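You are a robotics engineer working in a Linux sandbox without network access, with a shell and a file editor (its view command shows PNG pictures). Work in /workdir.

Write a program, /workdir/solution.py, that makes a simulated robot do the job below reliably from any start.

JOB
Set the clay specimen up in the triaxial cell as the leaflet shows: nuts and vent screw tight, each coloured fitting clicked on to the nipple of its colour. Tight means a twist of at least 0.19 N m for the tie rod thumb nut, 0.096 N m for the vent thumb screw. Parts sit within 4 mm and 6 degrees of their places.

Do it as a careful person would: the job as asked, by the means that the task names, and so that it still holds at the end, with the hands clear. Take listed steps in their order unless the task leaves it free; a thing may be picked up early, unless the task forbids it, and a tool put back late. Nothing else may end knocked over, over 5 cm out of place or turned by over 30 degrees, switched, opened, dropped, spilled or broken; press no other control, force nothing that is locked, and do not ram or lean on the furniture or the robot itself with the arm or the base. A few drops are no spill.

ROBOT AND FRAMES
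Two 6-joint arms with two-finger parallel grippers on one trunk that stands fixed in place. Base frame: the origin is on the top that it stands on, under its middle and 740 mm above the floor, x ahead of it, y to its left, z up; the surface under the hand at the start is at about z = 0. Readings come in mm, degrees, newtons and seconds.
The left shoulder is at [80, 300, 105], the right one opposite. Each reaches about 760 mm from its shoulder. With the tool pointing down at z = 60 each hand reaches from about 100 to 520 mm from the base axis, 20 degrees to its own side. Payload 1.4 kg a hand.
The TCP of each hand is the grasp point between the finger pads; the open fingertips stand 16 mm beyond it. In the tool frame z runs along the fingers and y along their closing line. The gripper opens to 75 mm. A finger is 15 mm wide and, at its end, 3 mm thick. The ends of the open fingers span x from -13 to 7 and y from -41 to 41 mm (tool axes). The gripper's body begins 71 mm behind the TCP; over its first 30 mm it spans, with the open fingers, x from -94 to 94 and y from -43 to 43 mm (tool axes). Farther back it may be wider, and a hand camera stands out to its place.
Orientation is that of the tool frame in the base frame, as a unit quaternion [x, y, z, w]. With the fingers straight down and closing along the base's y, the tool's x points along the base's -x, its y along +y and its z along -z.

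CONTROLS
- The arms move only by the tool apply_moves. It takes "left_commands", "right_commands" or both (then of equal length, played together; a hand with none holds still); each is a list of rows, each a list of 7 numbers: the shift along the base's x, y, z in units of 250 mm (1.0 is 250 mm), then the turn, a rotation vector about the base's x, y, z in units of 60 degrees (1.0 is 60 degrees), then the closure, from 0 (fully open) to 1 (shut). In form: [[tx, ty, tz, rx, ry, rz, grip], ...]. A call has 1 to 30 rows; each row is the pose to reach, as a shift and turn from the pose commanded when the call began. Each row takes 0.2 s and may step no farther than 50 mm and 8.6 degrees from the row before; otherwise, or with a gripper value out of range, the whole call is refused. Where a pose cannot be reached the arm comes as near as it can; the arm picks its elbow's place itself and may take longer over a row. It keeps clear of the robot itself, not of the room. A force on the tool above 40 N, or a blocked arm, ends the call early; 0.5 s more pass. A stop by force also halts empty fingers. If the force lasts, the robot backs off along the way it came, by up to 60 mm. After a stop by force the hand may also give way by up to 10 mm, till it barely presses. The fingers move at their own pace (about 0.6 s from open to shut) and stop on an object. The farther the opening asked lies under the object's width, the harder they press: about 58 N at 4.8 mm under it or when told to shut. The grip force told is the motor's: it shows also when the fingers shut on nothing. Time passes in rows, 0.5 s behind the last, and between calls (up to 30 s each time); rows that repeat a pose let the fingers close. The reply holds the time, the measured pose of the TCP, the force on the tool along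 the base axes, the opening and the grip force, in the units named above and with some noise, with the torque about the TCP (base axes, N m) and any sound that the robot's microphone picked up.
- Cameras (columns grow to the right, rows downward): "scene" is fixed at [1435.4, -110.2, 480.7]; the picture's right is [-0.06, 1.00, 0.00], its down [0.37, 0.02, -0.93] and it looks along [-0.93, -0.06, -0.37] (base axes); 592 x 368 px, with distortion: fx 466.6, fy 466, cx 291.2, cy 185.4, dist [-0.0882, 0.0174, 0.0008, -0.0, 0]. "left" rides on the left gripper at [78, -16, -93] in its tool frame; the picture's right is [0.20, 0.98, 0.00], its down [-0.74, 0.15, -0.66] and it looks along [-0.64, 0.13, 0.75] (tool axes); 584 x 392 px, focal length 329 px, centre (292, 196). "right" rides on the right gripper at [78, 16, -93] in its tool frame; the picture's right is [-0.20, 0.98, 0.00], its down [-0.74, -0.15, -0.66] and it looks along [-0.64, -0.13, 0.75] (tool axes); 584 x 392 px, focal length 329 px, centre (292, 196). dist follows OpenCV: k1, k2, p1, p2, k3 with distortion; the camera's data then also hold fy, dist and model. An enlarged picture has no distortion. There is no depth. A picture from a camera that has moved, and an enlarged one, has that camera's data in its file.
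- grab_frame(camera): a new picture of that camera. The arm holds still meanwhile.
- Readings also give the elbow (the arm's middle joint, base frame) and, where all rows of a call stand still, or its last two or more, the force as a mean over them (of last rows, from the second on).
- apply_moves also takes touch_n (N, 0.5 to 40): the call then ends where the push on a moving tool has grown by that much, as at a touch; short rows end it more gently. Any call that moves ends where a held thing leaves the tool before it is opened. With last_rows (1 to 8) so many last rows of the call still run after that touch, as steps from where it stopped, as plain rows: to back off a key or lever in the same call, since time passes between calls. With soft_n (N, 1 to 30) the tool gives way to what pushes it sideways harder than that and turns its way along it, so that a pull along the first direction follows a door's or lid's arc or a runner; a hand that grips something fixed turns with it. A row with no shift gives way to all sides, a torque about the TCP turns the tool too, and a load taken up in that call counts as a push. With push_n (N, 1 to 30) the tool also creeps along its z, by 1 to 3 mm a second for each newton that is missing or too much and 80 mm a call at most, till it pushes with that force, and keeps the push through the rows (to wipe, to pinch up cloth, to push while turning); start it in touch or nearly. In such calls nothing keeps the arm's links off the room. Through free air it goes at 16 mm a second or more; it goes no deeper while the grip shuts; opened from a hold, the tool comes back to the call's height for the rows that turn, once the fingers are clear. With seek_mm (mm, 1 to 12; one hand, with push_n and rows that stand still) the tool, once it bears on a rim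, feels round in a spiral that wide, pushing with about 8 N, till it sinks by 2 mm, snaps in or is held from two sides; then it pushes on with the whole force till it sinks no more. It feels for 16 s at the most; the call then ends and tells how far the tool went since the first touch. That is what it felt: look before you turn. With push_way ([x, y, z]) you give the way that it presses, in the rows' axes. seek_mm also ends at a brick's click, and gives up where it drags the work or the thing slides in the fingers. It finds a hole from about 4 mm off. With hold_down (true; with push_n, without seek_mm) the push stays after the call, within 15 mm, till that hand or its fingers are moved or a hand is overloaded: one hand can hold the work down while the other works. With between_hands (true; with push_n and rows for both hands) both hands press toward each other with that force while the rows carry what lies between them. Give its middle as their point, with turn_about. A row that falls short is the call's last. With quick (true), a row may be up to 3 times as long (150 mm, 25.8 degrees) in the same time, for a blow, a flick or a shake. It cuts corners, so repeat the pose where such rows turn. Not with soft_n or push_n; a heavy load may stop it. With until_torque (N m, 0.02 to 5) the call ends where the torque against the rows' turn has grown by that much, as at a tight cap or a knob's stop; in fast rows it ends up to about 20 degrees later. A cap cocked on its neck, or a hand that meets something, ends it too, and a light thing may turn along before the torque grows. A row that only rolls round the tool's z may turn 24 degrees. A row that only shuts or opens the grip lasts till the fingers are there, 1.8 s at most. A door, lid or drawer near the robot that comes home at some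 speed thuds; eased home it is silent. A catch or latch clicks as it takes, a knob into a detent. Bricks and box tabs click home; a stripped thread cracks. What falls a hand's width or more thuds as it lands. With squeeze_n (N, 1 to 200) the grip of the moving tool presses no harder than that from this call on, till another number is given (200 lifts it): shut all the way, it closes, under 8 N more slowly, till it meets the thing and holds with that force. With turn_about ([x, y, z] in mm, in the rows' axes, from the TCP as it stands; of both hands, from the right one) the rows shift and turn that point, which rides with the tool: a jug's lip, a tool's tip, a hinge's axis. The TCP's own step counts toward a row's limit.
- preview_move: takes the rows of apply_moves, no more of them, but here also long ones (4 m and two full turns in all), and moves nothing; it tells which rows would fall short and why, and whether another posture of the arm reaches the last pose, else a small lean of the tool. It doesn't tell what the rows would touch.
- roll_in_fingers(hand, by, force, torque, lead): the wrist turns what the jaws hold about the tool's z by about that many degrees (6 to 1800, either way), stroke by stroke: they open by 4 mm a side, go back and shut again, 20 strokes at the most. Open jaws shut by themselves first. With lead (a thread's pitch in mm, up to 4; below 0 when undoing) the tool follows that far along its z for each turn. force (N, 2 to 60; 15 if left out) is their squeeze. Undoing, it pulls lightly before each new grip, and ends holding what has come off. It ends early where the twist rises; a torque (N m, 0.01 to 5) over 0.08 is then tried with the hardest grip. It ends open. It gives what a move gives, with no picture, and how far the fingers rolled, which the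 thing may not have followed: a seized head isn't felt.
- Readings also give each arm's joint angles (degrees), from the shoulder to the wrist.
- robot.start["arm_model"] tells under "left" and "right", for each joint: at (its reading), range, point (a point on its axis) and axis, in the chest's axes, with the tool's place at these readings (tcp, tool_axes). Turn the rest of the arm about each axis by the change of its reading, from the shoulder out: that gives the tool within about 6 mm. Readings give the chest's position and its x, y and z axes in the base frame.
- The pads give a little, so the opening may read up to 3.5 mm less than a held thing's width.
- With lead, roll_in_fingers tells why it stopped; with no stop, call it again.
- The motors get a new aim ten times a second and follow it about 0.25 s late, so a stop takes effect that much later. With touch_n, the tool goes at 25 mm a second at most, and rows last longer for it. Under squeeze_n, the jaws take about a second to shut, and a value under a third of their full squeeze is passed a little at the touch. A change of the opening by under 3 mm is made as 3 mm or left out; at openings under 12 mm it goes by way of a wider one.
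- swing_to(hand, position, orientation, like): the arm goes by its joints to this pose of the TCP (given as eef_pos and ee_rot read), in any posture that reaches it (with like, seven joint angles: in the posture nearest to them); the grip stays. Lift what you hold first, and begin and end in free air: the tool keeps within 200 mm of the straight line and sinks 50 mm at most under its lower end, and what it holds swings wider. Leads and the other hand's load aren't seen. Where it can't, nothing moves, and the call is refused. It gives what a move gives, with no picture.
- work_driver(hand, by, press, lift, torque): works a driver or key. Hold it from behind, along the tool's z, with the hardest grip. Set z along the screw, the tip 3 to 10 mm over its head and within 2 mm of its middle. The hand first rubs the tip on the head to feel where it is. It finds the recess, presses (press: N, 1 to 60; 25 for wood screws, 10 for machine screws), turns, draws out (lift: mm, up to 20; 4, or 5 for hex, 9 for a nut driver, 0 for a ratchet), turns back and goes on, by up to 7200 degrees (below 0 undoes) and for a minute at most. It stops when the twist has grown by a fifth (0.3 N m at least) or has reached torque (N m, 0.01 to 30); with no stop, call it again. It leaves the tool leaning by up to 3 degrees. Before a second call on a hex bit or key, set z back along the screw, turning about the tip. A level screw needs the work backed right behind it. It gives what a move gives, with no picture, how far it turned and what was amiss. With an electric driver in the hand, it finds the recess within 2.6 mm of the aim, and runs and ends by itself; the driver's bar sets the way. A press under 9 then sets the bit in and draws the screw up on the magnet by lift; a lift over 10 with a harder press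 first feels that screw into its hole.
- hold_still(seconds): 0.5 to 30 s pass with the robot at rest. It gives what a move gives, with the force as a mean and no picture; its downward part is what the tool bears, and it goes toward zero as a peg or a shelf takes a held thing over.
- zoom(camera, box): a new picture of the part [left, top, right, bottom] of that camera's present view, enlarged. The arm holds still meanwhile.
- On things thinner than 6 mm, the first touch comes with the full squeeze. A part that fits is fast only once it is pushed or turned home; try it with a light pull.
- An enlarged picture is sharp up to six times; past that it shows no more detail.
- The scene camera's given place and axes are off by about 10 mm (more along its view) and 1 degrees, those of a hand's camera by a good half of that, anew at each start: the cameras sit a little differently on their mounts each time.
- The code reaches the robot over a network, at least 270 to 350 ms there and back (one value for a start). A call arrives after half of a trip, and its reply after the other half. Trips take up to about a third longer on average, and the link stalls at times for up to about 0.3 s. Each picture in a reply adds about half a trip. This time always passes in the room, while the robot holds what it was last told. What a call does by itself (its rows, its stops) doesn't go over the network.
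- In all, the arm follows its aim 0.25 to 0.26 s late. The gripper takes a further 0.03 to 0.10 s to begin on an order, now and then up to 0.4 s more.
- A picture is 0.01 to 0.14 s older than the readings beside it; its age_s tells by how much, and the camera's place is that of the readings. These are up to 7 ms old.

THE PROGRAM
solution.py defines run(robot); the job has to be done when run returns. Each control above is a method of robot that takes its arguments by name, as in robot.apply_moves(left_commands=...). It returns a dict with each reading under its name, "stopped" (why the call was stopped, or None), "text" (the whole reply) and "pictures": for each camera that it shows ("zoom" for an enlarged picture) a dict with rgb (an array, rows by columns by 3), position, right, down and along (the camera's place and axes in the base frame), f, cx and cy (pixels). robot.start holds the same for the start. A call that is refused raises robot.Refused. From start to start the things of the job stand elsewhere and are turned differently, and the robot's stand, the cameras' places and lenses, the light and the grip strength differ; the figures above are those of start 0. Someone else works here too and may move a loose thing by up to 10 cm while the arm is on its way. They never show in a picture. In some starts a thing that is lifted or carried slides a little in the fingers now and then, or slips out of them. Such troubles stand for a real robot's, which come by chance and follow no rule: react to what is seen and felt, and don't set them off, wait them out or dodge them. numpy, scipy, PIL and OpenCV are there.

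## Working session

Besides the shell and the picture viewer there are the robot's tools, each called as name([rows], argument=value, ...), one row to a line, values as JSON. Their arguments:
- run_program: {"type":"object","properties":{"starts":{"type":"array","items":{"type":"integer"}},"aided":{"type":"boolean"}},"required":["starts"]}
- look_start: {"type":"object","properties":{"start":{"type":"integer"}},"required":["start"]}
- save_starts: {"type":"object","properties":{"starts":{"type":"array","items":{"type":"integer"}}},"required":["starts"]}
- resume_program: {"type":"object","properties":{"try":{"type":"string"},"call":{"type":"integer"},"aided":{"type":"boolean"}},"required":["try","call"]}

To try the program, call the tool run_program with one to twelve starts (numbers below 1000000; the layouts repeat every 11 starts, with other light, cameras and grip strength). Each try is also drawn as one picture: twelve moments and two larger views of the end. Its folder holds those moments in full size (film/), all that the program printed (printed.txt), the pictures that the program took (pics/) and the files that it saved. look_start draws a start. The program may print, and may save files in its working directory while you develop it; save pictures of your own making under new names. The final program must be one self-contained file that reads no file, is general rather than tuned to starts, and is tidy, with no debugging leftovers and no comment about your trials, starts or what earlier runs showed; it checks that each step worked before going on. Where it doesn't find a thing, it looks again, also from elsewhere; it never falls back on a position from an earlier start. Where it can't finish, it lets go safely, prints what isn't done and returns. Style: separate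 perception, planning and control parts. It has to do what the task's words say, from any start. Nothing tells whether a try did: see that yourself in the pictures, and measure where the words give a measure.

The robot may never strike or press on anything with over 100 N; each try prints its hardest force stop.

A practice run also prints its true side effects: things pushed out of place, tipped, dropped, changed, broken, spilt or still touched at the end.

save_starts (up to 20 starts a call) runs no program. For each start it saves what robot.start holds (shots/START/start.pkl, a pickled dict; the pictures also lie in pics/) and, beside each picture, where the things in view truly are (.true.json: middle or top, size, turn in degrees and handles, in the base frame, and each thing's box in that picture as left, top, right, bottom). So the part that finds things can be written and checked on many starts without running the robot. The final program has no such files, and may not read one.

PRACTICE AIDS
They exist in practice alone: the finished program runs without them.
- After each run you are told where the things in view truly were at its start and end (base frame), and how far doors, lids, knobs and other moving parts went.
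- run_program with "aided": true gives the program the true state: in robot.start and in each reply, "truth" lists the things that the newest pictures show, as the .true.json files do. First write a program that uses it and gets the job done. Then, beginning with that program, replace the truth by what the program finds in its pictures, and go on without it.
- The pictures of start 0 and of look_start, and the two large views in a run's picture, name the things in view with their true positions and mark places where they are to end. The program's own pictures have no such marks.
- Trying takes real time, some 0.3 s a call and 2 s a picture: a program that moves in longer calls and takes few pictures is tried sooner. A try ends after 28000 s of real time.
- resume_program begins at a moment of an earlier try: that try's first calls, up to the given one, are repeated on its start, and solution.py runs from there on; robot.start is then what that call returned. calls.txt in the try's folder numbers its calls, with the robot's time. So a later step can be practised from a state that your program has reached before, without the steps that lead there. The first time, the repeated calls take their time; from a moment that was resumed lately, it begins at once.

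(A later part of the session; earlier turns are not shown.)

```bash
cd /workdir; cat src/d_sight.py; sed -n '/^class Search/,$p' src/d_fit.py
```

```text
# =====================================================================================
# Perception: taking pictures and keeping the model of the scene in line with them
# =====================================================================================
TABLE_AREA = ((50, -700), (950, 350))
ARM_FEET = [Body('arm foot', SHAPES['arm foot'], Pose(None, (60, y, 0))) for y in (300, -300)]
STANDING = spread((2.5, 2.5, 0.3), 0)
IN_FINGERS = spread((1.2, 0.4, 2), (1.5, 3.5, 1.5))


class Sight:
    """The cameras, and the bodies that they have shown."""

    def __init__(self, robot):
        self.robot, self.bodies = robot, []
        self.lens = robot.start['pictures']
        self.camera = Frame(camera_pose(self.lens['scene']))

    def enlarged(self, camera, frame, point, half):
        """A picture of what lies within about `half` millimetres of a point."""
        lens, seen = self.lens[camera], frame.pose.inverse()(point)
        size, slope = np.array(lens['rgb'].shape[1::-1]), seen[:2] / seen[2]
        middle = slope * (1 + lens.get('dist', [0])[0] * slope @ slope) * lens['f'] + (lens['cx'], lens['cy'])
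        reach = size * np.clip(lens['f'] * half / seen[2] / size[0], 1 / 14, 0.499)
        middle = np.clip(middle, reach, size - reach)
        return self.robot.zoom(camera=camera, box=[*(middle - reach), *(middle + reach)])['pictures']['zoom']

    def scene_view(self, point, half, screens=()):
        return View(self.enlarged('scene', self.camera, point, half), Frame(self.camera.pose), screens)

    def hand_view(self, arm, point=None, half=None, screens=()):
        picture = (self.robot.grab_frame(camera=arm.side)['pictures'][arm.side] if point is None
                   else self.enlarged(arm.side, arm.camera, point, half))
        return View(picture, arm.camera, [*arm.fingers, *screens])

    def panorama(self, arms):
        """The scene camera's view, put together from enlarged pictures."""
        height, width = self.lens['scene']['rgb'].shape[:2]
        boxes = [np.multiply((x, y, x + 1 / 3, y + 1 / 3), (width, height) * 2)
                 for y in (0.163, 0.435, 0.666) for x in (0, 0.222, 0.444, 0.666)]
        tiles = [self.robot.zoom(camera='scene', box=box.tolist())['pictures']['zoom'] for box in boxes]
        screens = [part for arm in arms for part in (arm.palm, *arm.fingers, *arm.links)]
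        return self.with_table(View(stitch(tiles), self.camera, screens))

    def with_table(self, view):
        """Gives a view the table's colour, against which the other colours are judged."""
        points = grid(np.arange(60, 800, 18), np.arange(-420, 250, 18), 0)
        points = points[(points[:, 0] > 300) & (points[:, 1] < 100) | bool(self.bodies)]
        view.table = view.commonest(points[view.sees(points, self.bodies)])
        return view

    def survey(self, arms):
        """Finds all the things in the scene camera's view and gives those that remain in doubt."""
        view, given, doubtful = self.panorama(arms), self.camera.local, []
        for name, rise in (('head', 15), ('specimen', 8), ('base', 8), ('leaflet', 0), ('rest', 3), ('tray', 3),
                           ('yellow', 0), ('red', 0), ('blue', 0), ('chamber', 0)):
            body = Body(name, SHAPES[name], Pose())
            family = [body] + [Body(part, SHAPES[part], Pose(None, at), body) for part, at in CARRIED.get(name, ())]
            if Search([view], family, self.bodies + ARM_FEET).run(*TABLE_AREA, rise) < FOUND:
                doubtful.append(body)
            self.bodies += family
            if rise:
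                self.level(view, given, doubtful)
        for body in doubtful[:]:
            family = body.family(self.bodies)
            others = [other for other in self.bodies + ARM_FEET if other not in family]
            if Search([view], family, others).run(*TABLE_AREA, 2) > FOUND:
                doubtful.remove(body)
        self.centre_on_trunk(view)
        self.level(view, given, doubtful)
        return doubtful

    def centre_on_trunk(self, view):
        """Finds the foot of the robot's trunk and shifts the scene so that it is at the origin."""
        trunk, found = Body('trunk', SHAPES['trunk'], Pose()), []
        for side in range(-48, 49, 12):
            trunk.place(Pose(None, (0, side, 0)))
            fit = Fit([(view, [trunk])], {trunk: spread((15, 15, 0), 0)}, self.bodies)
            found.append((fit.scan(trunk, spread((15, 6, 0), 0)).refine().support()[0], trunk.pose))
        trunk.place(max(found, key=lambda pair: pair[0])[1])
        self.bodies.append(trunk)
        for frame in [self.camera] + [body for body in self.bodies if body.parent is None]:
            frame.local = frame.local.shifted(-trunk.pose.pos)

    def level(self, view, given, doubtful):
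        """Fits the scene camera's place and the things' places so that they all stand on the table."""
        roots = [body for body in self.bodies if body.parent is None and body.name != 'trunk']
        found = {frame: frame.local for frame in (self.camera, *roots)}
        self.camera.local = given
        for body in roots:
            body.local = upright(body.pose.pos * (1, 1, 0), body.pose.yaw)
        sure = [body for body in self.bodies if body.name != 'leaflet' and body.chain()[-1] not in doubtful]
        free = {body: spread((80, 80, 0.05), (0, 0, 8 * body.shape.turns)) for body in roots}
        fit = Fit([(view, sure)], {self.camera: spread((10, 10, 16), 0.8), **free}, self.bodies)
        for frame, local in found.items():
            frame.local = local
        fit.refine((3, 2))

    @staticmethod
    def learn_mount(arm, views):
        """Finds from the fingers how the hand's camera sits on its mount; tells whether they fitted."""
        given, found = camera_mount(arm.side), []
        for seed, along in enumerate((0, 12, -12, 24, -24, 6, -6, 18, -18, 32, -32)):
            arm.camera.local = given
            fit = Fit([(view, arm.fingers) for view in views], {arm.camera: spread((5, 5, 11), 0.7)})
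            arm.camera.local = given @ Pose(None, (0, 0, along))
            fit.scan(arm.camera, spread(5 + seed / 3, 0.7), 1000, seed).refine((8, 5, 3, 2, 2))
            found.append((fit.support()[0], arm.camera.local))
            if found[-1][0] > 0.85:
                break
        support, arm.camera.local = max(found, key=lambda pair: pair[0])
        return support > 0.58

    def learn_arm(self, arm, shots):
        """Finds the arm's errors from the things seen, and gives the number of shots that fitted.

        A shot is a view with the joints' readings and their play.
        """
        things, fitted = [body for body in self.bodies if body.name != 'leaflet'], 0
        now = arm.joints, arm.slack
        for view, arm.joints, arm.slack in shots:
            for seed in range(4):
                arm.forget()
                doubt = 1.5 * arm.model.doubt(arm.joints, arm.factors) + spread(1.5, 0.3)
                fit = Fit([(view, things)], {arm.hand: 9 * doubt}, self.bodies)
                if fit.scan(arm.hand, doubt, 1500, seed).refine((8, 5, 3, 2, 2)).support()[0] > 0.68:
                    arm.model.learn(arm.joints, arm.factors, arm.pose, fit.information - fit.stiffness)
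                    fitted += 1
                    break
        arm.joints, arm.slack = now
        arm.forget()
        return fitted

    def near(self, point, reach):
        return [body for body in self.bodies if body.name not in ('leaflet', 'trunk')
                and norm(body.middle - point) < body.shape.extent + reach]

    @staticmethod
    def best_fit(sights, free, scans, screens, judge):
        """Fits, and scans wider and wider until the judge finds enough of the edges."""
        start, best = {frame: frame.local for frame in free}, (-1.0, None, None)
        for seed, widen in enumerate((1, 3, 8)):
            for frame, local in start.items():
                frame.local = local
            fit = Fit(sights, {frame: doubt * (widen if frame in scans else 1) for frame, doubt in free.items()}, screens)
            for frame in scans:
                fit.scan(frame, free[frame] * widen, 1200, seed)
            merit = judge(fit.refine((6, 4, 3, 2, 2))) - 0.04 * seed
            best = max(best, (merit, fit, {frame: frame.local for frame in free}), key=lambda tried: tried[0])
            if best[0] > 0.62:
                break
        merit, fit, found = best
        for frame, local in (found if merit > 0.4 else start).items():
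            frame.local = local
        return merit

    def in_hand(self, arm):
        """Corrects the load's place in the fingers. Glass does not show well enough against the room for that."""
        if arm.load.shape.opaque:
            view = self.hand_view(arm, arm.load.middle, 1.5 * arm.load.shape.extent + 8)
            self.track(arm, view, (2, 2, 4, 7, 10), self.near(arm.load.middle, 120))

    @staticmethod
    def track(arm, view, slides, screens):
        """Fits the load in a view of its own hand's camera, trying slides of about these lengths.

        Lines of the room can pass for a small part's edges, so a slide is believed only where it fits
        clearly better, and most readily one that goes down.
        """
        start, found = arm.grasp.local, [(0.4, arm.grasp.local)]
        for seed, slide in enumerate((0, *slides)):
            arm.grasp.local = start
            doubt = IN_FINGERS + spread((slide / 5, 0, slide), (0, slide, 0))
            fit = Fit([(view, [arm.load])], {arm.grasp: doubt}, screens)
            if slide:
                fit.scan(arm.grasp, doubt, 1200, seed)
            share = fit.refine((6, 4, 3, 2, 2)).support()[0]
            across, _, up, _, pitch, _ = fit.drift()
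            unlikely = 0.02 * abs(across) + 0.035 * max(up, 0) + 0.025 * np.sqrt(max(-up, 0)) + 0.4 * abs(pitch)
            if abs(up) < 2 + 2 * slide:
                found.append((share - unlikely, arm.grasp.local))
            if max(merit for merit, _ in found) > 0.9 - 0.075 * min(seed, 2):
                break
        arm.grasp.local = max(found, key=lambda pair: pair[0])[1]

    def look(self, arm, point, half, target=None, doubt=STANDING, eye=None):
        """Corrects the hand's frame, its load and the things near a point; tells whether they fitted.

        `doubt` is that of the target's place. `eye` is the other arm, if its camera sees the point too.
        """
        arm.forget()
        things, hand = self.near(point, 1.3 * half), [arm.palm]
        close, scene = self.hand_view(arm, point, half), self.scene_view(point, max(1.5 * half, 105), hand)
        sights = [(close, things), (scene, things + arm.fingers)]
        free = {arm.hand: arm.model.doubt(arm.joints, arm.factors) + spread(2.5, 0.3), scene.frame: spread(0.5, 0.03)}
        if eye:
            sights.append((self.hand_view(eye, point, max(1.3 * half, 105), hand), things + arm.fingers))
            free[eye.hand] = spread(0.5, 0.06)
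        for root in {body.chain()[-1] for body in things} - {arm.hand}:
            free[root] = level_spread(root, (0.8, 0.8, 0), 0.4)
        scans = [arm.hand]
        if arm.load:
            free[arm.grasp] = spread((1.2, 0.25, 1.2), (0.9, 2.9, 0.9))
            if not arm.load.shape.opaque:
                scans.append(arm.grasp)
            elif close.shows(arm.load.middle):
                self.track(arm, close, (1.5,), things)
        if target:
            free[target] = doubt
            scans.append(target)
        main, height = close if close.shows(point) else scene, arm.pose.pos[2]

        def judge(fit):
            if abs(arm.pose.pos[2] - height) > 8:
                return 0.0
            if target:
                share, count = fit.support(target, main)
                return share * min(1, count / 20)
            return min(fit.support(view=main)[0], fit.support(arm.load)[0] + 0.1 if arm.load else 1)

        merit = self.best_fit(sights, free, scans, self.bodies, judge)
        for mover in filter(None, (arm, eye)):
            mover.believe()
        if merit > 0.5 and target and target.name == 'head':
            return turn_to_holes(target, (0, 120, 240), (close, scene), things) == 0
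        return merit > 0.5

    def place_hand(self, arm, without=()):
        """Corrects the hand's frame by all that its camera shows, and gives that view."""
        arm.forget()
        view = self.hand_view(arm)
        things = [body for body in self.bodies if body.name != 'leaflet' and body not in without]
        doubt = arm.model.doubt(arm.joints, arm.factors) + spread(2.5, 0.3)
        self.best_fit([(view, things)], {arm.hand: doubt}, [arm.hand], things, lambda fit: fit.support()[0])
        arm.believe()
        return view

    def search(self, arm, body, reach, arms):
        """Looks for a body within `reach` of where it was, or else all over the table; tells whether it is found."""
        family, parent, before = body.family(self.bodies), body.parent, body.pose
        others = [other for other in self.bodies + ARM_FEET if other not in family]
        area = (before.pos[:2] - reach, before.pos[:2] + reach) if reach else TABLE_AREA
        views = [self.with_table(self.place_hand(arm, family)), self.panorama(arms)]
        views = [view for view in views if view.table is not None]
        hints = [pose for pose in (before, body.home.pose) if pose.lean < 5 * DEG and pose.pos[2] > 3]
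        body.attach(None)
        found = [(Search(views, family, others, lean).run(*area, hints=() if lean else hints) - 0.03 * bool(lean), body.pose)
                 for lean in (0, *LEANS.get(body.name, ()))]
        merit, pose = max(found, key=lambda pair: pair[0])
        body.lost = merit <= FOUND
        body.place(before if body.lost else pose)
        if body.footprint[2] > 3:
            gaps = {other: other.shape.gap(other.pose.inverse()([body.footprint]), 12)
                    for other in others if other.name in FLAT_TOP}
            body.attach(min(gaps, key=gaps.get) if min(gaps.values()) < 12 else parent)
        return not body.lost
class Search:
    """Looks far and wide for a body that rests at a given lean, with what rides on it.

    Colours say where it may be; the edges decide between the likeliest places.
    """

    def __init__(self, views, family, others, lean=0):
        self.views, self.family, self.others, self.body = views, family, others, family[0]
        self.rest, self.turns = resting(self.body.shape, lean), bool(self.body.shape.blocks) or 0 < lean < 180
        self.patches, self.chance = {}, np.random.default_rng(0)
        for member in family:
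            for colour, points in member.shape.patches:
                self.patches.setdefault(colour, []).extend((self.rest @ self.body.pose.inverse() @ member.pose)(points))

    @staticmethod
    def spots(points, places, yaws):
        cos, sin, (x, y, z) = np.cos(yaws)[:, None], np.sin(yaws)[:, None], np.transpose(points)
        return np.stack([cos * x - sin * y, sin * x + cos * y, 0 * cos + z], axis=-1) + places[:, None, :3]

    def colours(self, view, places):
        """How well (0 to 1) all the colours fit at each place (x, y, z, yaw)."""
        rates = np.ones(len(places))
        for colour, points in self.patches.items():
            points = self.spots(points, places, places[:, 3])
            likeness = view.likeness(colour, points)
            likely = likeness > 0.15
            behind = 1.5 * points[likely] - 0.5 * view.frame.pose.pos
            alike = [other for other in self.others if colour in dict(other.shape.patches)]
            likeness[likely] *= view.sees(points[likely], self.others) * (0.4 + 0.6 * view.sees(behind, alike))
            rates *= (0.03 + likeness.mean(axis=1)) ** (1 / len(self.patches))
        return rates

    def outline(self, view, places, slack):
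        """How well a round body's edges fit at each place, give or take `slack` millimetres."""
        ways, shape, rates = view.frame.pose.pos - places[:, :3], self.body.shape, np.zeros(len(places))
        far, high = np.median(np.hypot(ways[:, 0], ways[:, 1])), np.median(ways[:, 2])
        facing = np.arctan2(ways[:, 1], ways[:, 0])
        yaws = places[:, 3] if self.turns else facing
        sides = np.rint(wrap(facing - yaws) / (20 * DEG)) * 20 * DEG
        for side in np.unique(sides):
            eye, these = self.rest.inverse()(far * heading(side) + high * UP), sides == side
            points, tangents, _ = shape.edge_points(eye, norm(eye), shape.extent / 5)
            shown = ~shape.hides(eye, points, -0.25)
            pixels, ahead = (view.project(self.spots(self.rest(local[shown]), places[these], yaws[these]))
                             for local in (points, points + 0.1 * tangents))
            rates[these] = view.on_edges(pixels, ahead, slack * view.focal / norm(eye) / 2).mean(axis=1)
        return rates

    def rate(self, places, slack=0.0):
        """How well the body fits at each place, in the view where it fits best."""
        rates = np.array([np.concatenate([self.colours(view, places[first:first + 5000])
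                                          for first in range(0, len(places), 5000)]) for view in self.views])
        for view, rate in zip(self.views * (slack > 0 and self.body.name not in CARRIED and self.body.name != 'head'), rates):
            likely = rate >= 0.4 * rate.max()
            rate[~likely] = 0
            rate[likely] *= 0.05 + self.outline(view, places[likely], slack).clip(0)
        return rates.max(axis=0)

    def grounded(self, places):
        """The places with the height of the table, or of the highest flat top there."""
        places[:, 2] = 0
        for other in self.others:
            if other.name in FLAT_TOP:
                top = other.pose.pos[2] + FLAT_TOP[other.name]
                over = other.shape.distance(other.pose.inverse()(places[:, :3] * (1, 1, 0) + (top - 1) * UP)) < 0
                places[over, 2] = places[over, 2].clip(top)
        return places

    def candidates(self, low, high, count):
        size, lever = 15.0 if self.body.shape.turns else 5.0, 0.7 * self.body.shape.extent
        tries = int(np.clip(np.prod(np.subtract(high, low)) / size ** 2 * (12 if self.turns else 1.5), 3000, 50000))
        places = self.chance.uniform((*low, 0, 0), (*high, 0, 2 * np.pi * self.turns), (tries, 4))
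        for share, kept in ((1, 20), (1, 12), (0.6, 6), (0.3, 3), (0.15, 1)):
            rates = self.rate(self.grounded(places), size * share + 1)
            places, best = places[np.argsort(-rates)[:3000]], []
            while len(places) and len(best) < kept * count:
                best.append(places[0])
                away = np.c_[places[:, :2] - places[0, :2], wrap(places[:, 3] - places[0, 3]) * lever]
                places = places[np.linalg.norm(away, axis=1) > 8 + 1.5 * size]
            noise = self.chance.normal(size=(60 * len(best), 4)) * (size, size, 0, size / lever * self.turns)
            places = np.vstack([best, np.resize(best, noise.shape) + share * noise])
        return np.array(best)

    def merit(self, fit):
        pose = self.body.pose
        if any(other.shape.gap((other.pose.inverse() @ pose)(self.body.shape.skin), 0) < -7 for other in self.others
               if self.body.shape.opaque or other.shape.blocks):
            return 0.0
        place = pose @ self.rest.inverse()
        return fit.support()[0] * np.sqrt(self.rate(np.array([[*place.pos, place.yaw]]))[0])

    def verify(self, place, rise, reach=None):
        body, turns = self.body, self.turns
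        reach = reach or max(10, body.shape.extent / 12)
        body.place(upright(place[:3], place[3]) @ self.rest)
        fit = Fit([(view, self.family) for view in self.views],
                  {body: level_spread(body, (50, 50, rise), 5 * turns)}, self.others)
        fit.scan(body, level_spread(body, (reach, reach, 0), 3 * turns), 800)
        merit = self.merit(fit.refine((8, 6, 4, 3, 2) if rise > 2 else (5, 3, 2)))
        return merit, self.body.local

    def run(self, low, high, rise=0.0, hints=()):
        """Puts the body in the best place between two corners or in a hinted pose, and gives its merit (0 to 1).

        `rise` is how far from the table the cameras' errors may make it seem.
        """
        found = [(0.0, self.body.local)] + [self.verify((*hint.pos, hint.yaw), 0.5, 2) for hint in hints]
        for count in (6, 12, 16):
            places = self.candidates(low, high, count)
            rates = self.rate(places, 3)
            found += [self.verify(place, rise) for place in places[rates >= 0.5 * rates.max()]]
            merit, self.body.local = max(found, key=lambda pair: pair[0])
            if merit > FOUND:
                break
        if self.body.name == 'head':
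            turn_to_holes(self.body, range(360), self.views, self.others)
        return merit


def turn_to_holes(head, turns, views, screens):
    """Turns the head by the angle that puts its holes on the darkest spots of its face, and gives that angle."""
    poses = [head.pose.turned(turn * DEG * UP, head.pose.pos) for turn in turns]
    holes = np.array([pose(np.c_[[*RODS, VENT_HOLE], np.full(4, HEAD_THICK + 0.1)]) for pose in poses]).reshape(-1, 3)
    darkness = 0.0
    for view in views:
        inner, outer = (np.log(view.sample(view.project(holes[:, None] + ring(radius, 0))).sum(axis=2) + 24)
                        for radius in (1.2, 8))
        seen = view.shows(holes, 3) & view.sees(holes, [head, *screens])
        darkness += np.where(seen, (np.percentile(outer, 30, axis=1) - inner.mean(axis=1)).clip(0, 0.7), 0.06)
    best = darkness.reshape(-1, 4).sum(axis=1).argmax()
    head.place(poses[best])
    return turns[best]
```

```bash
cd /workdir; cat src/b_parts.py; cat dev/sv2.py
```

```text
# =====================================================================================
# The parts. Each has its origin at the middle of its foot and z along its axis.
# =====================================================================================
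PLATE_TOP, SPIGOT_TOP, PEDESTAL_TOP, ROD_TOP = 22.0, 29.0, 38.0, 198.0
RODS = [58.0 * heading(a * DEG)[:2] for a in (90, 210, 330)]
NIPPLES = {'yellow': (52.0, -102.0), 'blue': (0.0, -102.0), 'red': (-52.0, -102.0)}
NIPPLE_FOOT, NIPPLE_TOP = 26.5, 39.5
VENT_HOLE = (0.0, -33.0)
HEAD_THICK, BOSS_TOP = 13.0, 35.0
CHAMBER_HEIGHT = 142.0
HEAD_TOP = PLATE_TOP + CHAMBER_HEIGHT + HEAD_THICK
NUT_SEAT = HEAD_TOP + 3
RAM_FOOT, BOSS_MOUTH = PEDESTAL_TOP + 108, HEAD_TOP - HEAD_THICK + BOSS_TOP
FITTING_HEIGHT = {'yellow': 50.0, 'blue': 34.0, 'red': 34.0}
FLAT_TOP = {'base': PLATE_TOP, 'tray': 8.0, 'rest': 8.0, 'head': HEAD_THICK}

# What the base and the two boards carry, and where.
CARRIED = {
    'base': [('rods', (0, 0, 0))],
    'rest': [('disc', (-70, 0, 16)), ('disc', (0, 0, 16)), ('pad', (70, 0, 16))],
    'tray': [*(('nut', (x, 0, 8)) for x in (-60, 0, 60)), *(('washer', (x, -70, 17.3)) for x in (-60, 0, 60)),
             ('ram', (120, 0, 8)), ('vent screw', (120, -70, 12.5))],
}

# Logarithms of red over green, blue over green and brightness, each less that of the table.
COLOURS = {
    'table': (0, 0, 0), 'glass': (-0.03, 0.06, -0.25), 'grey': (0.12, 0.09, 0.05), 'white': (0.14, 0.05, 0.35),
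    'steel': (0.12, 0.03, -0.1), 'dark': (0.11, 0.08, -0.85), 'wood': (0.3, -0.26, 0.03), 'brass': (0.28, -0.46, -0.48),
    'clay': (0.6, -0.18, -0.88), 'red': (1.05, -0.02, -0.7), 'blue': (-0.3, 0.52, -0.5),
    'yellow': (0.24, -1.08, -0.35), 'paper': (0.14, 0.04, 0.14),
}


def base_shape():
    """The cell's base, with its origin under the pedestal and the nipples towards -y."""
    shape = Shape().box((-79.7, -135.0, 0), (79.7, 79.7, PLATE_TOP))
    shape.drum(38.2, PLATE_TOP, SPIGOT_TOP - 2, rims=(True, False))
    shape.drum(18.8, SPIGOT_TOP, PEDESTAL_TOP - 0.3)
    for colour, at in NIPPLES.items():
        shape.rim(15.1, PLATE_TOP, at).drum(8.9, PLATE_TOP, NIPPLE_FOOT - 0.2, at)
        shape.drum(3.8, NIPPLE_FOOT, NIPPLE_TOP - 1.2, at, rims=(False, True))
        shape.paint(colour, ring(12.5, PLATE_TOP + 0.5, at, 6))
    shape.paint('grey', grid((-70, 70), (-70, 0, 70), PLATE_TOP + 0.5))
    return shape.paint('grey', grid((-26, 26), (-125, -70), PLATE_TOP + 0.5)).paint('blue', ring(32, SPIGOT_TOP))


def rods_shape():
    shape = Shape()
    for at in RODS:
        shape.drum(3.85, PLATE_TOP, ROD_TOP - 0.3, at, rims=(True, False))
    return shape


def head_shape():
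    shape = Shape(turns=True).drum(69.8, 0.2, HEAD_THICK - 0.2).drum(14.9, HEAD_THICK, BOSS_TOP - 0.3)
    shape.rim(6.1, BOSS_TOP).rim(3.1, HEAD_THICK, VENT_HOLE)
    for at in RODS:
        shape.rim(4.45, HEAD_THICK, at)
    shape.paint('blue', ring(62, HEAD_THICK, count=12)).paint('blue', ring(44, HEAD_THICK))
    return shape.paint('brass', column(24, 28))


def fitting_shape(colour):
    top = FITTING_HEIGHT[colour] - 1.4
    shape = Shape().drum(10.5, 0.2, 14.4).drum(10.5, 15.4, top)
    shape.drum(8.9, top, top + 1.4, rims=(False, True), outline=False)
    return shape.paint(colour, column(20, top - 2)).paint(colour, ring(8, top - 8, count=6) + ring(8, 19, count=6))


def chamber_shape():
    shape = Shape(opaque=False).drum(45.0, 0, CHAMBER_HEIGHT, bore=39.0).rim(39.0, 0).rim(39.0, CHAMBER_HEIGHT)
    return shape.paint('glass', ring(40, 0)).paint('glass', ring(40, 35)).paint('glass', ring(40, 75))


def tray_shape():
    """The board that carries the washers, nuts, ram and vent screw, with its origin amid the nuts."""
    shape = Shape().box((-88.0, -100.0, 0), (150.0, 30.0, 8.0))
    shape.drum(16.0, 8, 38, (120, 0)).drum(14.0, 8, 19.7, (120, -70))
    return shape.paint('wood', grid((-82, -30, 30, 90, 144), (-94, -35, 24), 8))


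def leaflet_shape():
    """The leaning board and the room over its foot, with its face towards -y."""
    corners = [(x, y, z) for x in (-210, 210) for y, z in ((-92, 0), (55, 265), (68, 265), (96, 0))]
    shape = Shape().block(corners)
    shape.lines = [(np.array(corners[a], float), np.array(corners[b], float))
                   for a, b in ((0, 1), (4, 5), (0, 4), (1, 5), (0, 3))]
    shape.paint('paper', [(x, -92 + 0.555 * z, z) for x in (-200, -70, 70, 200) for z in (8, 130, 255)])
    shape.paint('paper', grid(np.linspace(-200, 200, 6), -88, 8)).paint('paper', grid(-202, (-20, 30, 80), 0))
    return shape.paint('table', grid(np.linspace(-200, 200, 6), -112, 0)).paint('table', grid(-228, (-85, -30, 30, 85), 0))


def rest_shape():
    shape = Shape().box((-100, -30, 0), (100, 30, 8))
    for x in (-70, 0, 70):
        shape.drum(13.0, 8, 16, (x, 0), rims=(True, False))
    return shape.paint('wood', grid((-95, -35, 35, 95), (-24, 24), 8))


SHAPES = {
    'base': base_shape(),
    'rods': rods_shape(),
    'head': head_shape(),
    'chamber': chamber_shape(),
    'disc': Shape().drum(18.9, 0.1, 7.9).paint('grey', ring(14, 8)),
    'specimen': Shape().drum(18.9, 0.2, 75.8).paint('clay', ring(16, 3) + ring(16, 38) + ring(16, 76)),
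    'pad': Shape().drum(18.9, 0.2, 13.5).drum(10.7, 13.5, 15.8, rims=(False, True)).paint('white', ring(16, 13.5)),
    'washer': Shape().drum(10.8, 0.1, 2.9).rim(4.7, 3.0).paint('steel', ring(8, 3)),
    'nut': (Shape().drum(13.15, 6.1, 15.5).drum(8.0, 0.1, 6.1, rims=(True, False)).rim(4.4, 16.0)
            .paint('brass', ring(10, 15.5))),
    'ram': Shape().drum(6.0, 0, 76.0, rims=(False, False)).drum(11.0, 76.0, 89.8).paint('steel', column(45, 89)),
    'vent screw': (Shape().drum(6.0, 8.0, 34.0, rims=(False, False)).drum(10.85, 34.0, 44.8)
                   .paint('dark', ring(8, 44.8))),
    'rest': rest_shape(),
    'leaflet': leaflet_shape(),
    'trunk': Shape().drum(50, 0, 45).drum(24, 45, 900, rims=(False, False), outline=False),
    'arm foot': Shape().drum(95, 0, 5).drum(48, 0, 150).paint('dark', ring(48, 50)),
    'tray': tray_shape(),
    **{colour: fitting_shape(colour) for colour in NIPPLES},
}

# The angles in degrees between its axis and the vertical at which a part that has fallen may come to rest.
LEANS = {'specimen': (90,), 'pad': (90, 180), 'nut': (90, 180), 'ram': (86.2,), 'vent screw': (79.4, 180),
         **{colour: (90, 180) for colour in NIPPLES}}


def resting(shape, lean):
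    """A part's pose at such an angle, in an upright frame under its middle."""
    if not lean:
        return Pose()
    rot = rot_y(lean * DEG)
    lowest = min(z * rot[2, 2] - radius * rot[0, 2] for _, _, radius, *ends, _ in shape.drums for z in ends)
    return Pose(rot, (-rot[0, 2] * shape.middle[2], 0, -lowest))


class Hold(NamedTuple):
    """How a kind of part is gripped."""
    low: float        # height of the pads' lower corners over the part's foot
    width: float      # what lies between the pads
    opening: float
    squeeze: float    # newtons
    weight: float     # kilograms
    tilts: tuple      # of the tool from straight down, in degrees, the best first
    lift: float = 40.0
    off: float = 0.0  # from the part's axis to the grip, along the closing line
    at: tuple = (0.0, 0.0, 0.0)  # where that axis is
    depth: float = 0.0           # by which the part is in or on its holder at first
    waist: float = 0.0           # where along its axis it is gripped when it has tipped over


FULL_SQUEEZE = 200.0
HOLDS = {
    **{colour: Hold(height - 24, 20.8, 40, FULL_SQUEEZE, 0.03, (20, 24, 28, 32, 36, 40, 44, 48), waist=height - 10)
       for colour, height in FITTING_HEIGHT.items()},
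    'chamber': Hold(129, 9, 28, FULL_SQUEEZE, 0.27, (55, 59, 51), 30, off=42),
    'specimen': Hold(50, 38, 56, 6, 0.16, (55, 51, 47, 59, 43), waist=42),
    'disc': Hold(2.2, 38, 54, 15, 0.02, (43, 45, 47, 49, 51, 41, 38)),
    'pad': Hold(6, 38, 54, 15, 0.03, (43, 46, 48, 50, 52, 40, 37), waist=12),
    'rest': Hold(9.5, 26, 44, 25, 0.0, (44, 47, 49, 51, 52, 40), 0, at=(70.0, 0.0, 0.0)),
    'head': Hold(16, 30, 50, FULL_SQUEEZE, 0.5, (48, 50, 45, 52, 42)),
    'washer': Hold(-3, 21.6, 36, 20, 0.0, (38, 34, 42), depth=6),
    'nut': Hold(6.5, 26.3, 42, 20, 0.02, (42, 45, 38, 34, 48, 30), waist=13.5),
    'vent screw': Hold(35.5, 20.5, 40, 20, 0.02, (45, 41, 49, 37, 33), depth=7.2, waist=42),
    'ram': Hold(78.5, 22, 40, 25, 0.1, (45, 49, 41, 53, 37), 50, depth=30, waist=85),
}


class Thread(NamedTuple):
    """How a nut or screw goes on. Heights are those of its foot over its seat."""
    mouth: float    # where it meets its counterpart
    start: float    # where the thread takes
    pitch: float
    tight: float    # newton metres that the job asks for
    squeeze: float  # newtons with which the fingers give that twist without slipping


THREADS = {'nut': Thread(ROD_TOP - NUT_SEAT, 7.0, 1.25, 0.19, FULL_SQUEEZE), 'vent screw': Thread(8.0, 5.8, 1.0, 0.096, 40)}
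TWIST_TO_SPARE = 0.08
"""survey on logged panoramas against the layouts' truth: sv2.py part parts [run_start...]"""
import sys,glob,time; sys.path.insert(0,'/workdir/dev')
from rp import *
TN={'base':'cell base','specimen':'specimen','pad':'pad','chamber':'chamber','head':'head','ram':'ram','red':'cell line','blue':'back line','yellow':'sensor','leaflet':'leaflet'}
def truth(l):
    T={}
    for f in glob.glob(f'/workdir/shots/{l}/pics/*.true.json'):
        d=json.load(open(f))
        for t in (d if isinstance(d,list) else d['things']): T[t['name']]=t
    return T
M={}
rn=Search.run
def r(s,*a,**k):
    m=rn(s,*a,**k); M[s.body.name]=m; return m
Search.run=r
def report(J,s,d):
    T=truth(s%11); E={}; o=[]
    for n,tn in TN.items():
        t=next((t for k,t in T.items() if tn in k),None)
        if t:
            b=J.plan.named(n); E[n]=(b.pose((0,-27.5*(n=='base'),0))-t['centre'])[:2]
            yaw=next(v for k,v in t.items() if 'turn' in k or 'yaw' in k)
            if n in('head','base','leaflet') and abs(wrap(b.pose.yaw-yaw*DEG))>5*DEG: o.append(f'YAW {n} {wrap(b.pose.yaw-yaw*DEG)/DEG:.0f}')
    off=np.median(list(E.values()),axis=0)
    o+=[f'OFF {n} {(e-off).round()}' for n,e in E.items() if norm(e-off)>(16 if n=="leaflet" else 9)]
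    return f"{off.round()} {[b.name for b in d] or ''} "+' '.join(f'{n}:{m:.2f}' for n,m in M.items() if m<.58)+' '+' '.join(o)
if __name__=='__main__':
  L=sys.argv[3:] or sorted(f.split('/')[-2] for f in glob.glob('/workdir/logs/*/1.pkl'))
  for name in L[int(sys.argv[1])::int(sys.argv[2])]:
    run,s=int(name[:3]),int(name.split('start')[1]); t=time.process_time()
    try: J=load(run,s,1)[0]
    except Exception as e: print(name,'unloadable'); continue
    J.sight.bodies.clear(); d=J.sight.survey(*[J.plan.arms][:J.sight.survey.__code__.co_argcount-1]); print(s,f'{time.process_time()-t:.0f}s',report(J,s,d),flush=True)
```

```bash
cd /workdir; export OMP_NUM_THREADS=1; ls logs/*/1.pkl | sed 's#logs/##; s#/1.pkl##' | tr '\n' ' '; cat dev/u1.py; cat dev/rp.py | head -80
```

```text
062_start110 062_start111 062_start119 062_start120 062_start22 062_start221 062_start223 062_start230 062_start26 062_start29 063_start330 063_start331 063_start332 063_start333 063_start334 063_start335 063_start336 063_start337 063_start338 063_start339 063_start340 064_start341 064_start342 064_start343 064_start344 064_start345 064_start346 064_start347 064_start348 064_start349 064_start350 064_start351 065_start352 065_start353 065_start354 065_start355 065_start356 065_start357 065_start358 065_start359 065_start360 065_start361 065_start362 import sys; sys.path.insert(0,'/workdir/dev')
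from rp import *
run,start,N=map(int,sys.argv[1:4])
J,name,a,k=load(run,start,N)
V=[]
pn=Sight.panorama
def pano(s,a):
    v=pn(s,a); V.append(v); return v
Sight.panorama=pano
rn=Search.run
def r(s,*a,**k):
    m=rn(s,*a,**k); print(s.body.name,round(m,2),s.body.pose.pos.round(),round(s.body.pose.yaw/DEG)); return m
Search.run=r
J.sight.bodies.clear(); d=J.sight.survey(J.plan.arms); print([b.name for b in d],V[0].table)
im=draw(V[0],J.sight.bodies,J.sight.bodies)
cv2.imwrite('v/a.png',im if im.shape[1]<1500 else cv2.resize(im,None,fx=1500/im.shape[1],fy=1500/im.shape[1]))
"""offline replay of a logged look: job,res,views=replay(run,start,N)"""
import os; os.environ['OMP_NUM_THREADS']='1'
import sys,io; sys.path.insert(0,'/workdir/dev')
from tools import *
import sol
class Fake:
    class Refused(Exception): pass
    def __init__(s): s.q=[]
    def zoom(s,**k):
        n,p=s.q.pop(0)
        import glob
        fs=sorted(glob.glob(s.d+'/pics/*.png'),key=lambda f:int(os.path.basename(f).split('_')[0]))[3:]
        calls=[int(l.split()[0]) for l in open(s.d+'/calls.txt') if l.split()[-1] in('zoom','grab_frame')]
        if len(fs)!=len(calls): print('count mismatch',len(fs),len(calls))
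        return {'pictures':{c:dict(d,rgb=cv2.imread(fs[calls.index(n)])[:,:,::-1].copy()) for c,d in p.items()}}
    grab_frame=zoom
def unp(b,R):
    class U(pickle.Unpickler):
        def persistent_load(s,i):
            if i[0]=='robot': return R
            if i[0]=='img': return np.zeros(i[1],np.uint8)
            return getattr(sol,i[0])[i[1]]
    return U(io.BytesIO(b)).load()
def load(run,start,N):
    R=Fake(); R.d=f'/workdir/runs/{run:03d}_start{start}'
    st,pics=pickle.load(open(f'/workdir/logs/{run:03d}_start{start}/{N}.pkl','rb')); R.q=list(pics)
    J,(name,a,k)=unp(st,R); return J,name,a,k
def step(run,start,c):
    return unp(open(f'/workdir/logs/{run:03d}_start{start}/step{c}.pkl','rb').read(),Fake())[0]
LAST={}
_bf=Sight.best_fit
def bf(sights,free,*a):
    m=_bf(sights,free,*a); LAST.update(sights=sights,merit=m,free=free); return m
Sight.best_fit=staticmethod(bf)
def six(a,b): return f'{np.round(b.pos-a.pos,1)}{np.round(turn_of(b.rot@a.rot.T)/DEG,1)}'
def replay(run,start,N,show=True):
    J,name,a,k=load(run,start,N); arm=a[0]; h=arm.pose; g=arm.load and arm.held
    r=getattr(J.sight,name)(*a,**k)
    o=f'{start}#{N} {name} {LAST.get("merit",0):.2f} hand{six(h,arm.pose)}'
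    if g: o+=f' grasp{np.round(arm.pose.rot@(arm.held.pos-g.pos),1)}{np.round(arm.pose.rot@turn_of(arm.held.rot@g.rot.T)/DEG,1)} net{np.round(turn_of(arm.held.rot@aim(0,0).T@aim(0,0))/DEG*0+arm.load.pose.lean,1)}'
    print(o)
    return J,[draw(v,b,J.sight.bodies) for v,b in LAST['sights']] if show else None
```

```bash
cd /workdir; sed -n '1,/^class Search/p' src/d_fit.py
```

```text
# =====================================================================================
# Perception: fitting the models' edges to pictures
# =====================================================================================
PIXEL_OFFSET, PIXEL_NOISE, PIXEL_BIAS = 0.5, 0.4, 0.2
EDGE_ERROR = 0.12  # millimetres by which a model's edge may be off
TONES = np.array([(1, 0, 1 / 3), (-1, -1, 1 / 3), (0, 1, 1 / 3)])  # from logarithms of red, green and blue to COLOURS
FOUND = 0.48       # the merit from which a search is believed


class View:
    """A picture without distortion and the frame (right, down, along) of its camera."""

    def __init__(self, picture, frame, screens=(), table=None):
        self.rgb = np.asarray(picture['rgb'])
        self.focal = float(picture['f'])
        self.centre = np.array([picture['cx'], picture['cy']], float) - PIXEL_OFFSET
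        self.size = np.array(self.rgb.shape[1::-1])
        self.frame = frame
        self.smooth = cv2.GaussianBlur(self.rgb.astype(np.float32), (0, 0), 0.7)
        self.screens, self.table = list(screens), table
        self.maps = {}

    def project(self, points):
        seen = self.frame.pose.inverse()(points)
        return seen[..., :2] / np.maximum(seen[..., 2:], 1e-3) * self.focal + self.centre

    def scale(self, point):
        """Pixels to the millimetre at a point."""
        return self.focal / max(self.frame.pose.inverse()(point)[2], 20)

    def on_level(self, pixel, height):
        """The point at a given height that a pixel shows."""
        pose = self.frame.pose
        ray = pose.rot @ np.r_[(np.asarray(pixel) - self.centre) / self.focal, 1]
        return pose.pos + ray * (height - pose.pos[2]) / ray[2]

    def sample(self, pixels):
        pixels = pixels.astype(np.float32)
        return cv2.remap(self.smooth, pixels[..., 0], pixels[..., 1], cv2.INTER_LINEAR,
                         borderMode=cv2.BORDER_REPLICATE)

    def shows(self, points, border=0):
        pixels = self.project(points)
        ahead = (points - self.frame.pose.pos) @ self.frame.pose.axis > 20
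        return ahead & ((pixels >= border) & (pixels <= self.size - 1 - border)).all(axis=-1)

    def sees(self, points, screens, own=None):
        """Which points neither these bodies nor the robot hide."""
        eye, seen = self.frame.pose.pos, np.ones(len(points), bool)
        ways = (points - eye) / np.linalg.norm(points - eye, axis=1, keepdims=True)
        for screen in {*screens, *self.screens}:
            back = screen.pose.inverse()
            middle = screen.pose(screen.shape.middle) - eye
            near = seen & (middle @ middle - (ways @ middle) ** 2 < (screen.shape.extent + 3) ** 2)
            if near.any():
                grow = 2.0 if screen in self.screens and screen is not own else -0.25
                seen[near] = ~screen.shape.hides(back(eye), back(points[near]), grow)
        return seen

    def commonest(self, points):
        """The colour that most of these points have, or None if they are out of view."""
        if not self.shows(points).any():
            return None
        colours = self.sample(self.project(points[self.shows(points)])[None])[0]
        tones = np.log(colours + 8) @ TONES / (1, 1, 6)
        alike = np.linalg.norm(tones - tones[:, None], axis=2) < 0.045
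        return np.median(colours[alike[alike.sum(axis=1).argmax()]], axis=0)

    def likeness(self, colour, points):
        """How well (0 to 1) the picture has a named colour at each point."""
        wanted = np.array(COLOURS[colour], float)
        hue, strength = unit(wanted[:2] + 1e-6), norm(wanted[:2])
        axes = np.array([(*hue, 0), (hue[1], -hue[0], 0), (0, 0, 1)]).T / (
            (0.05, 0.04, 0.2) + strength * np.array((0.3, 0.14, 0.3)))
        column, row, inside = self.cells(self.size, self.project(points))
        miss = (np.log((self.smooth[row, column] + 8) / (self.table + 8)) @ TONES - wanted) @ axes
        return np.exp(-(miss ** 2).sum(axis=-1) / 2) * inside

    @cached_property
    def slants(self):
        """For eight directions, how clearly an edge runs that way at each pixel."""
        image = cv2.GaussianBlur(self.smooth, (0, 0), 0.7)
        across, down = (cv2.Sobel(image, cv2.CV_32F, *order) / 8 for order in ((1, 0), (0, 1)))
        xx, yy, xy = (across ** 2).sum(axis=2), (down ** 2).sum(axis=2), (across * down).sum(axis=2)
        steep = np.sqrt(xx + yy) + 1e-3
        clear = np.clip((steep - 1) / (steep + 4), 0, 1)
        return [(clear * ((xx * np.sin(a) ** 2 + yy * np.cos(a) ** 2 - xy * np.sin(2 * a)) / steep ** 2) ** 4)
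                .astype(np.float16) for a in np.arange(8, dtype=np.float32) * np.pi / 8]

    def edge_map(self, blur):
        """The slants, blurred, as far as they stand out from their surroundings."""
        blur = 1.5 ** max(0, round(np.log(max(blur, 1e-3)) / np.log(1.5)))
        if blur not in self.maps:
            shrink, layers = min(1, 2.25 / blur), []
            width = 2 * int((4 * blur + 3) * shrink) + 1
            for slant in self.slants:
                small = cv2.resize(slant.astype(np.float32), None, fx=shrink, fy=shrink, interpolation=cv2.INTER_AREA)
                near = cv2.GaussianBlur(small, (0, 0), blur * shrink)
                layers.append(((near - cv2.blur(near, (width, width))) * max(1, blur / 2)).astype(np.float16))
            self.maps[blur] = np.stack(layers)
        return self.maps[blur]

    def on_edges(self, pixels, ahead, blur):
        """How clearly an edge runs from each pixel towards the one just ahead of it."""
        along = ahead - pixels
        slant = np.rint(np.arctan2(along[..., 1], along[..., 0]) * 8 / np.pi).astype(int) % 8
        layers = self.edge_map(blur)
        column, row, inside = self.cells(layers.shape[:0:-1], pixels)
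        return layers[slant, row, column].astype(np.float32) * inside

    def cells(self, size, pixels):
        """The pixels' columns and rows in a map of the picture of this size, and which lie within it."""
        column, row = np.moveaxis(np.floor((np.clip(pixels, -9, 9999) + 0.5) * size / self.size).astype(np.int32), -1, 0)
        inside = (column >= 0) & (row >= 0) & (column < size[0]) & (row < size[1])
        return column * inside, row * inside, inside


def stitch(tiles):
    """One picture from enlarged ones of a camera that stands still."""
    focal = float(np.mean([tile['f'] for tile in tiles]))
    ends = [(np.array([(0, 0), tile['rgb'].shape[1::-1]]) - (tile['cx'], tile['cy'])) / tile['f'] for tile in tiles]
    low, high = focal * np.min(ends, axis=(0, 1)), focal * np.max(ends, axis=(0, 1))
    size, total = tuple((high - low).astype(int).tolist()), 1e-6
    for tile in tiles:
        scale = focal / tile['f']
        shift = -low - PIXEL_OFFSET - scale * (np.array([tile['cx'], tile['cy']]) - PIXEL_OFFSET)
        inward = np.outer(*(np.minimum(np.arange(n), np.arange(n)[::-1]) for n in tile['rgb'].shape[:2]))
        layers = np.dstack([tile['rgb'] * inward[..., None], inward]).astype(np.float32)
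        total = total + cv2.warpAffine(layers, np.c_[scale * np.eye(2), shift], size)
    return dict(rgb=(total[..., :3] / total[..., 3:]).clip(0, 255).astype(np.uint8), f=focal, cx=-low[0], cy=-low[1])


def camera_pose(picture):
    axes = np.array([picture['right'], picture['down'], picture['along']], float).T
    return Pose(Rotation.from_matrix(axes).as_matrix(), picture['position'])


class Edges:
    """The points on a body's edges that a view should show, and the edges found near them."""

    def __init__(self, view, body, screens, spacing=4.0):
        self.view, self.body = view, body
        eye, pose = view.frame.pose.pos, body.pose
        local, tangents, numbers = body.shape.edge_points(pose.inverse()(eye), view.focal, spacing)
        points = pose(local)
        pixels = view.project(points)
        along = (view.project(pose(local + 0.1 * tangents)) - pixels)
        length = np.linalg.norm(along, axis=1)
        keep = view.shows(points, 3) & (length > 1e-6)
        keep[keep] = view.sees(points[keep], [body, *screens], body)
        self.local, self.tangents = local[keep], tangents[keep]
        self.pixels, self.numbers = pixels[keep], numbers[keep]
        self.scale = view.scale(points[keep].mean(axis=0)) if keep.any() else 1.0
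        self.along = along[keep] / length[keep, None]
        self.normals = self.along[:, ::-1] * (1, -1)
        self.reach = self.offsets = self.strength = None

    def __len__(self):
        return len(self.local)

    def search(self, reach):
        """Finds the three best steps in colour across each edge point."""
        self.reach = reach
        steps = np.arange(-reach - 1.5, reach + 1.6, 0.5)
        across = self.pixels[:, None] + steps[None, :, None] * self.normals[:, None]
        profile = sum(self.view.sample(across + k * self.along[:, None]) for k in (-1.3, 0, 1.3)) / 3
        slope = np.linalg.norm(profile[:, 2:] - profile[:, :-2], axis=2)
        left, middle, right = slope[:, :-2], slope[:, 1:-1], slope[:, 2:]
        peaks = np.where((middle >= left) & (middle > right), middle, 0)
        place = steps[2:-2] + 0.25 * (left - right) / np.minimum(left - 2 * middle + right, -1e-6)
        best = np.argsort(-peaks, axis=1)[:, :3]
        self.strength = np.take_along_axis(peaks, best, 1)
        self.offsets = np.where(self.strength > 0, np.take_along_axis(place, best, 1), 99)

    def misfit(self, width):
        """Each point's distance from its likeliest edge, and the trust in that edge."""
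        moved = ((self.view.project(self.body.pose(self.local)) - self.pixels) * self.normals).sum(axis=1)
        gaps = self.offsets - moved[:, None]
        clear = np.clip((self.strength - 2.0) / 6.0, 0, 1)
        rank = np.sqrt(self.strength / np.maximum(self.strength.max(axis=1, keepdims=True), 1e-6))
        trust = clear * rank / (1 + (gaps / width) ** 2) ** 2
        pick = trust.argmax(axis=1)[:, None]
        return np.take_along_axis(gaps, pick, 1)[:, 0], np.take_along_axis(trust, pick, 1)[:, 0]

    def sense(self, frame):
        """1 if the body rides on the frame, -1 if the camera does, 0 if both or neither do."""
        return (frame in self.body.chain()) - (frame in self.view.frame.chain())

    def slopes(self, frame):
        """How the points move across their edges, in pixels, as a frame is nudged."""
        if not self.sense(frame):
            return 0.0
        return self.sense(frame) * pixel_slopes(self.view, self.body.pose(self.local), self.normals, frame.pose)

    def moved(self, frame, steps, local):
        """The pixels at which points of the body show after each of the frame's nudges."""
        points = (frame.pose.inverse() @ self.body.pose)(local)
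        turns = Rotation.from_rotvec(steps[:, 3:]).as_matrix()
        if self.sense(frame) > 0:
            points = points @ turns.transpose(0, 2, 1) + steps[:, None, :3]
        else:
            points = (points - steps[:, None, :3]) @ turns
        return self.view.project(frame.pose(points))

    def rate(self, frame, steps, blur):
        """For each nudge of the frame, how well the points then lie on edges, summed."""
        pixels = self.moved(frame, steps, self.local)
        return self.view.on_edges(pixels, self.moved(frame, steps, self.local + 0.1 * self.tangents), blur).sum(axis=1)


def pixel_slopes(view, points, normals, pose):
    camera = view.frame.pose
    seen = camera.inverse()(points)
    inward = -(normals * seen[:, :2]).sum(axis=1) / seen[:, 2]
    pull = (np.c_[normals, inward] * (view.focal / seen[:, 2:])) @ camera.rot.T
    return np.c_[pull @ pose.rot, np.cross(points - pose.pos, pull) @ pose.rot]


def spread(shift, turn):
    """A covariance from standard deviations in millimetres and degrees (0 holds an axis)."""
    sigma = np.r_[np.broadcast_to(shift, 3), np.broadcast_to(turn, 3) * DEG]
    return np.diag(np.maximum(sigma, 1e-6) ** 2)


def level_spread(body, shift, turn):
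    """The covariance, in a body's own axes, of its place on a level top and of its turn about the vertical."""
    if not body.tipped:
        return spread(shift, (0, 0, turn * body.shape.turns))
    back = np.kron(np.eye(2), body.pose.rot.T)
    return back @ (spread(shift, (0, 0, 3 * turn * (body.pose.lean < 150 * DEG))) + spread(0.1, 0.3)) @ back.T


class Fit:
    """Moves the free frames until the bodies' edges lie on the edges in the views.

    `sights` pairs each view with the bodies to look for in it. `free` gives for each frame
    that may move the covariance of its present pose. `screens` are things that may hide edges.
    """

    def __init__(self, sights, free, screens=()):
        self.sights, self.frames, self.screens = sights, list(free), list(screens)
        self.priors = [frame.local for frame in self.frames]
        self.stiffness = np.zeros((6 * len(free),) * 2)
        for i, covariance in enumerate(free.values()):
            self.stiffness[6 * i:6 * i + 6, 6 * i:6 * i + 6] = np.linalg.inv(covariance)
        self.information = self.stiffness
        self.edges = []

    def gather(self, spacing=4.0):
        found = [Edges(view, body, [*bodies, *self.screens], spacing)
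                 for view, bodies in self.sights for body in bodies]
        self.edges = [edges for edges in found if len(edges)]

    def slopes(self, edges):
        rows = np.zeros((len(edges), 6 * len(self.frames)))
        for i, frame in enumerate(self.frames):
            rows[:, 6 * i:6 * i + 6] = edges.slopes(frame)
        return rows

    def drift(self):
        return np.concatenate([prior.step_to(frame.local) for prior, frame in zip(self.priors, self.frames)])

    def apply(self, step):
        for i, frame in enumerate(self.frames):
            frame.local = frame.local.nudged(step[6 * i:6 * i + 6])

    def improve(self, share):
        information, pull = self.stiffness.copy(), -self.stiffness @ self.drift()
        for edges in self.edges:
            gaps, trust = edges.misfit(share * edges.reach)
            rows = self.slopes(edges)
            # Points on one edge share the model's error, so a long edge counts for less per point.
            crowd = np.bincount(edges.numbers, trust)[edges.numbers]
            shared = EDGE_ERROR * edges.scale
            weight = trust / (PIXEL_NOISE ** 2 + (shared ** 2 + PIXEL_BIAS ** 2) * crowd / 4)
            information += rows.T @ (rows * weight[:, None])
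            pull += rows.T @ (weight * gaps)
        self.information = information
        self.apply(np.linalg.solve(information, pull))

    def refine(self, reaches=(6, 4, 2.5, 2)):
        """Draws the edges in from the given distances in pixels, or more in a much enlarged view."""
        for reach in reaches:
            self.gather()
            for edges in self.edges:
                edges.search(reach * max(1, edges.scale / 4))
            for share in (0.9, 0.65, 0.5):
                self.improve(share)
        return self

    def scan(self, frame, covariance, tries=500, seed=0):
        """Moves a frame to the best of many poses drawn about its present one."""
        chance, root = np.random.default_rng(seed), np.linalg.cholesky(covariance)
        self.gather(spacing=9)
        movers = [edges for edges in self.edges if edges.sense(frame)]
        wander = [np.sqrt(((edges.slopes(frame) @ root) ** 2).sum(axis=1).mean()) for edges in movers]
        best, size = np.zeros((1, 6)), 1.0
        while movers and size * max(wander) > 1.0:
            draws = np.vstack([best, np.resize(best, (tries, 6)) + size * chance.normal(size=(tries, 6))])
            rates = sum(edges.rate(frame, draws @ root.T, size * far / 5) for edges, far in zip(movers, wander))
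            best, size = draws[np.argsort(-rates)[:int(4 + 16 * size)]], size / 2
        frame.local = frame.local.nudged(root @ best[0])
        return self

    def support(self, body=None, view=None):
        """The share of the expected edge points that were found, and their number."""
        hits = [edges.misfit(0.75 * edges.reach)[1] > 0.25 for edges in self.edges
                if body in (None, edges.body) and view in (None, edges.view)]
        hits = np.concatenate(hits) if hits else np.zeros(0)
        return float(hits.sum() / max(len(hits), 1)), int(hits.sum())


class Search:
```

```bash
cd /workdir; export OMP_NUM_THREADS=1; python3 dev/u1.py 62 120 1; cp v/a.png v/b.png; python3 dev/u1.py 63 340 1
```

```text
head 0.73 [ 665. -378.   23.] 140
specimen 0.89 [645. -81.  -1.] 0
base 0.78 [ 392. -129.   -1.] 145
leaflet 0.61 [169.  81.   0.] -117
rest 0.92 [ 771. -218.    0.] 129
tray 0.19 [ 193. -649.    1.] 163
yellow 0.85 [449. 161.   0.] 0
red 0.59 [397. 208.   0.] 0
blue 0.8 [490.  77.   0.] 0
chamber 0.62 [ 543. -279.   -0.] 0
tray 0.2 [   1. -443.   -3.] -19
['tray'] [169.82 194.06 182.9 ]
head 0.77 [ 679. -370.    9.] 140
specimen 0.88 [650. -67.  -0.] 0
base 0.75 [ 395. -111.   -0.] 145
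leaflet 0.81 [ 462. -514.   -0.] 125
rest 0.84 [ 774. -204.    1.] 128
tray 0.69 [193.  26.   3.] 121
yellow 0.89 [456. 177.   0.] 0
red 0.23 [405. 225.   0.] 0
blue 0.79 [496.  93.   0.] 0
chamber 0.73 [ 545. -263.   -0.] 0
red 0.23 [404. 225.  -0.] 0
['red'] [138.62 164.67 154.8 ]
```

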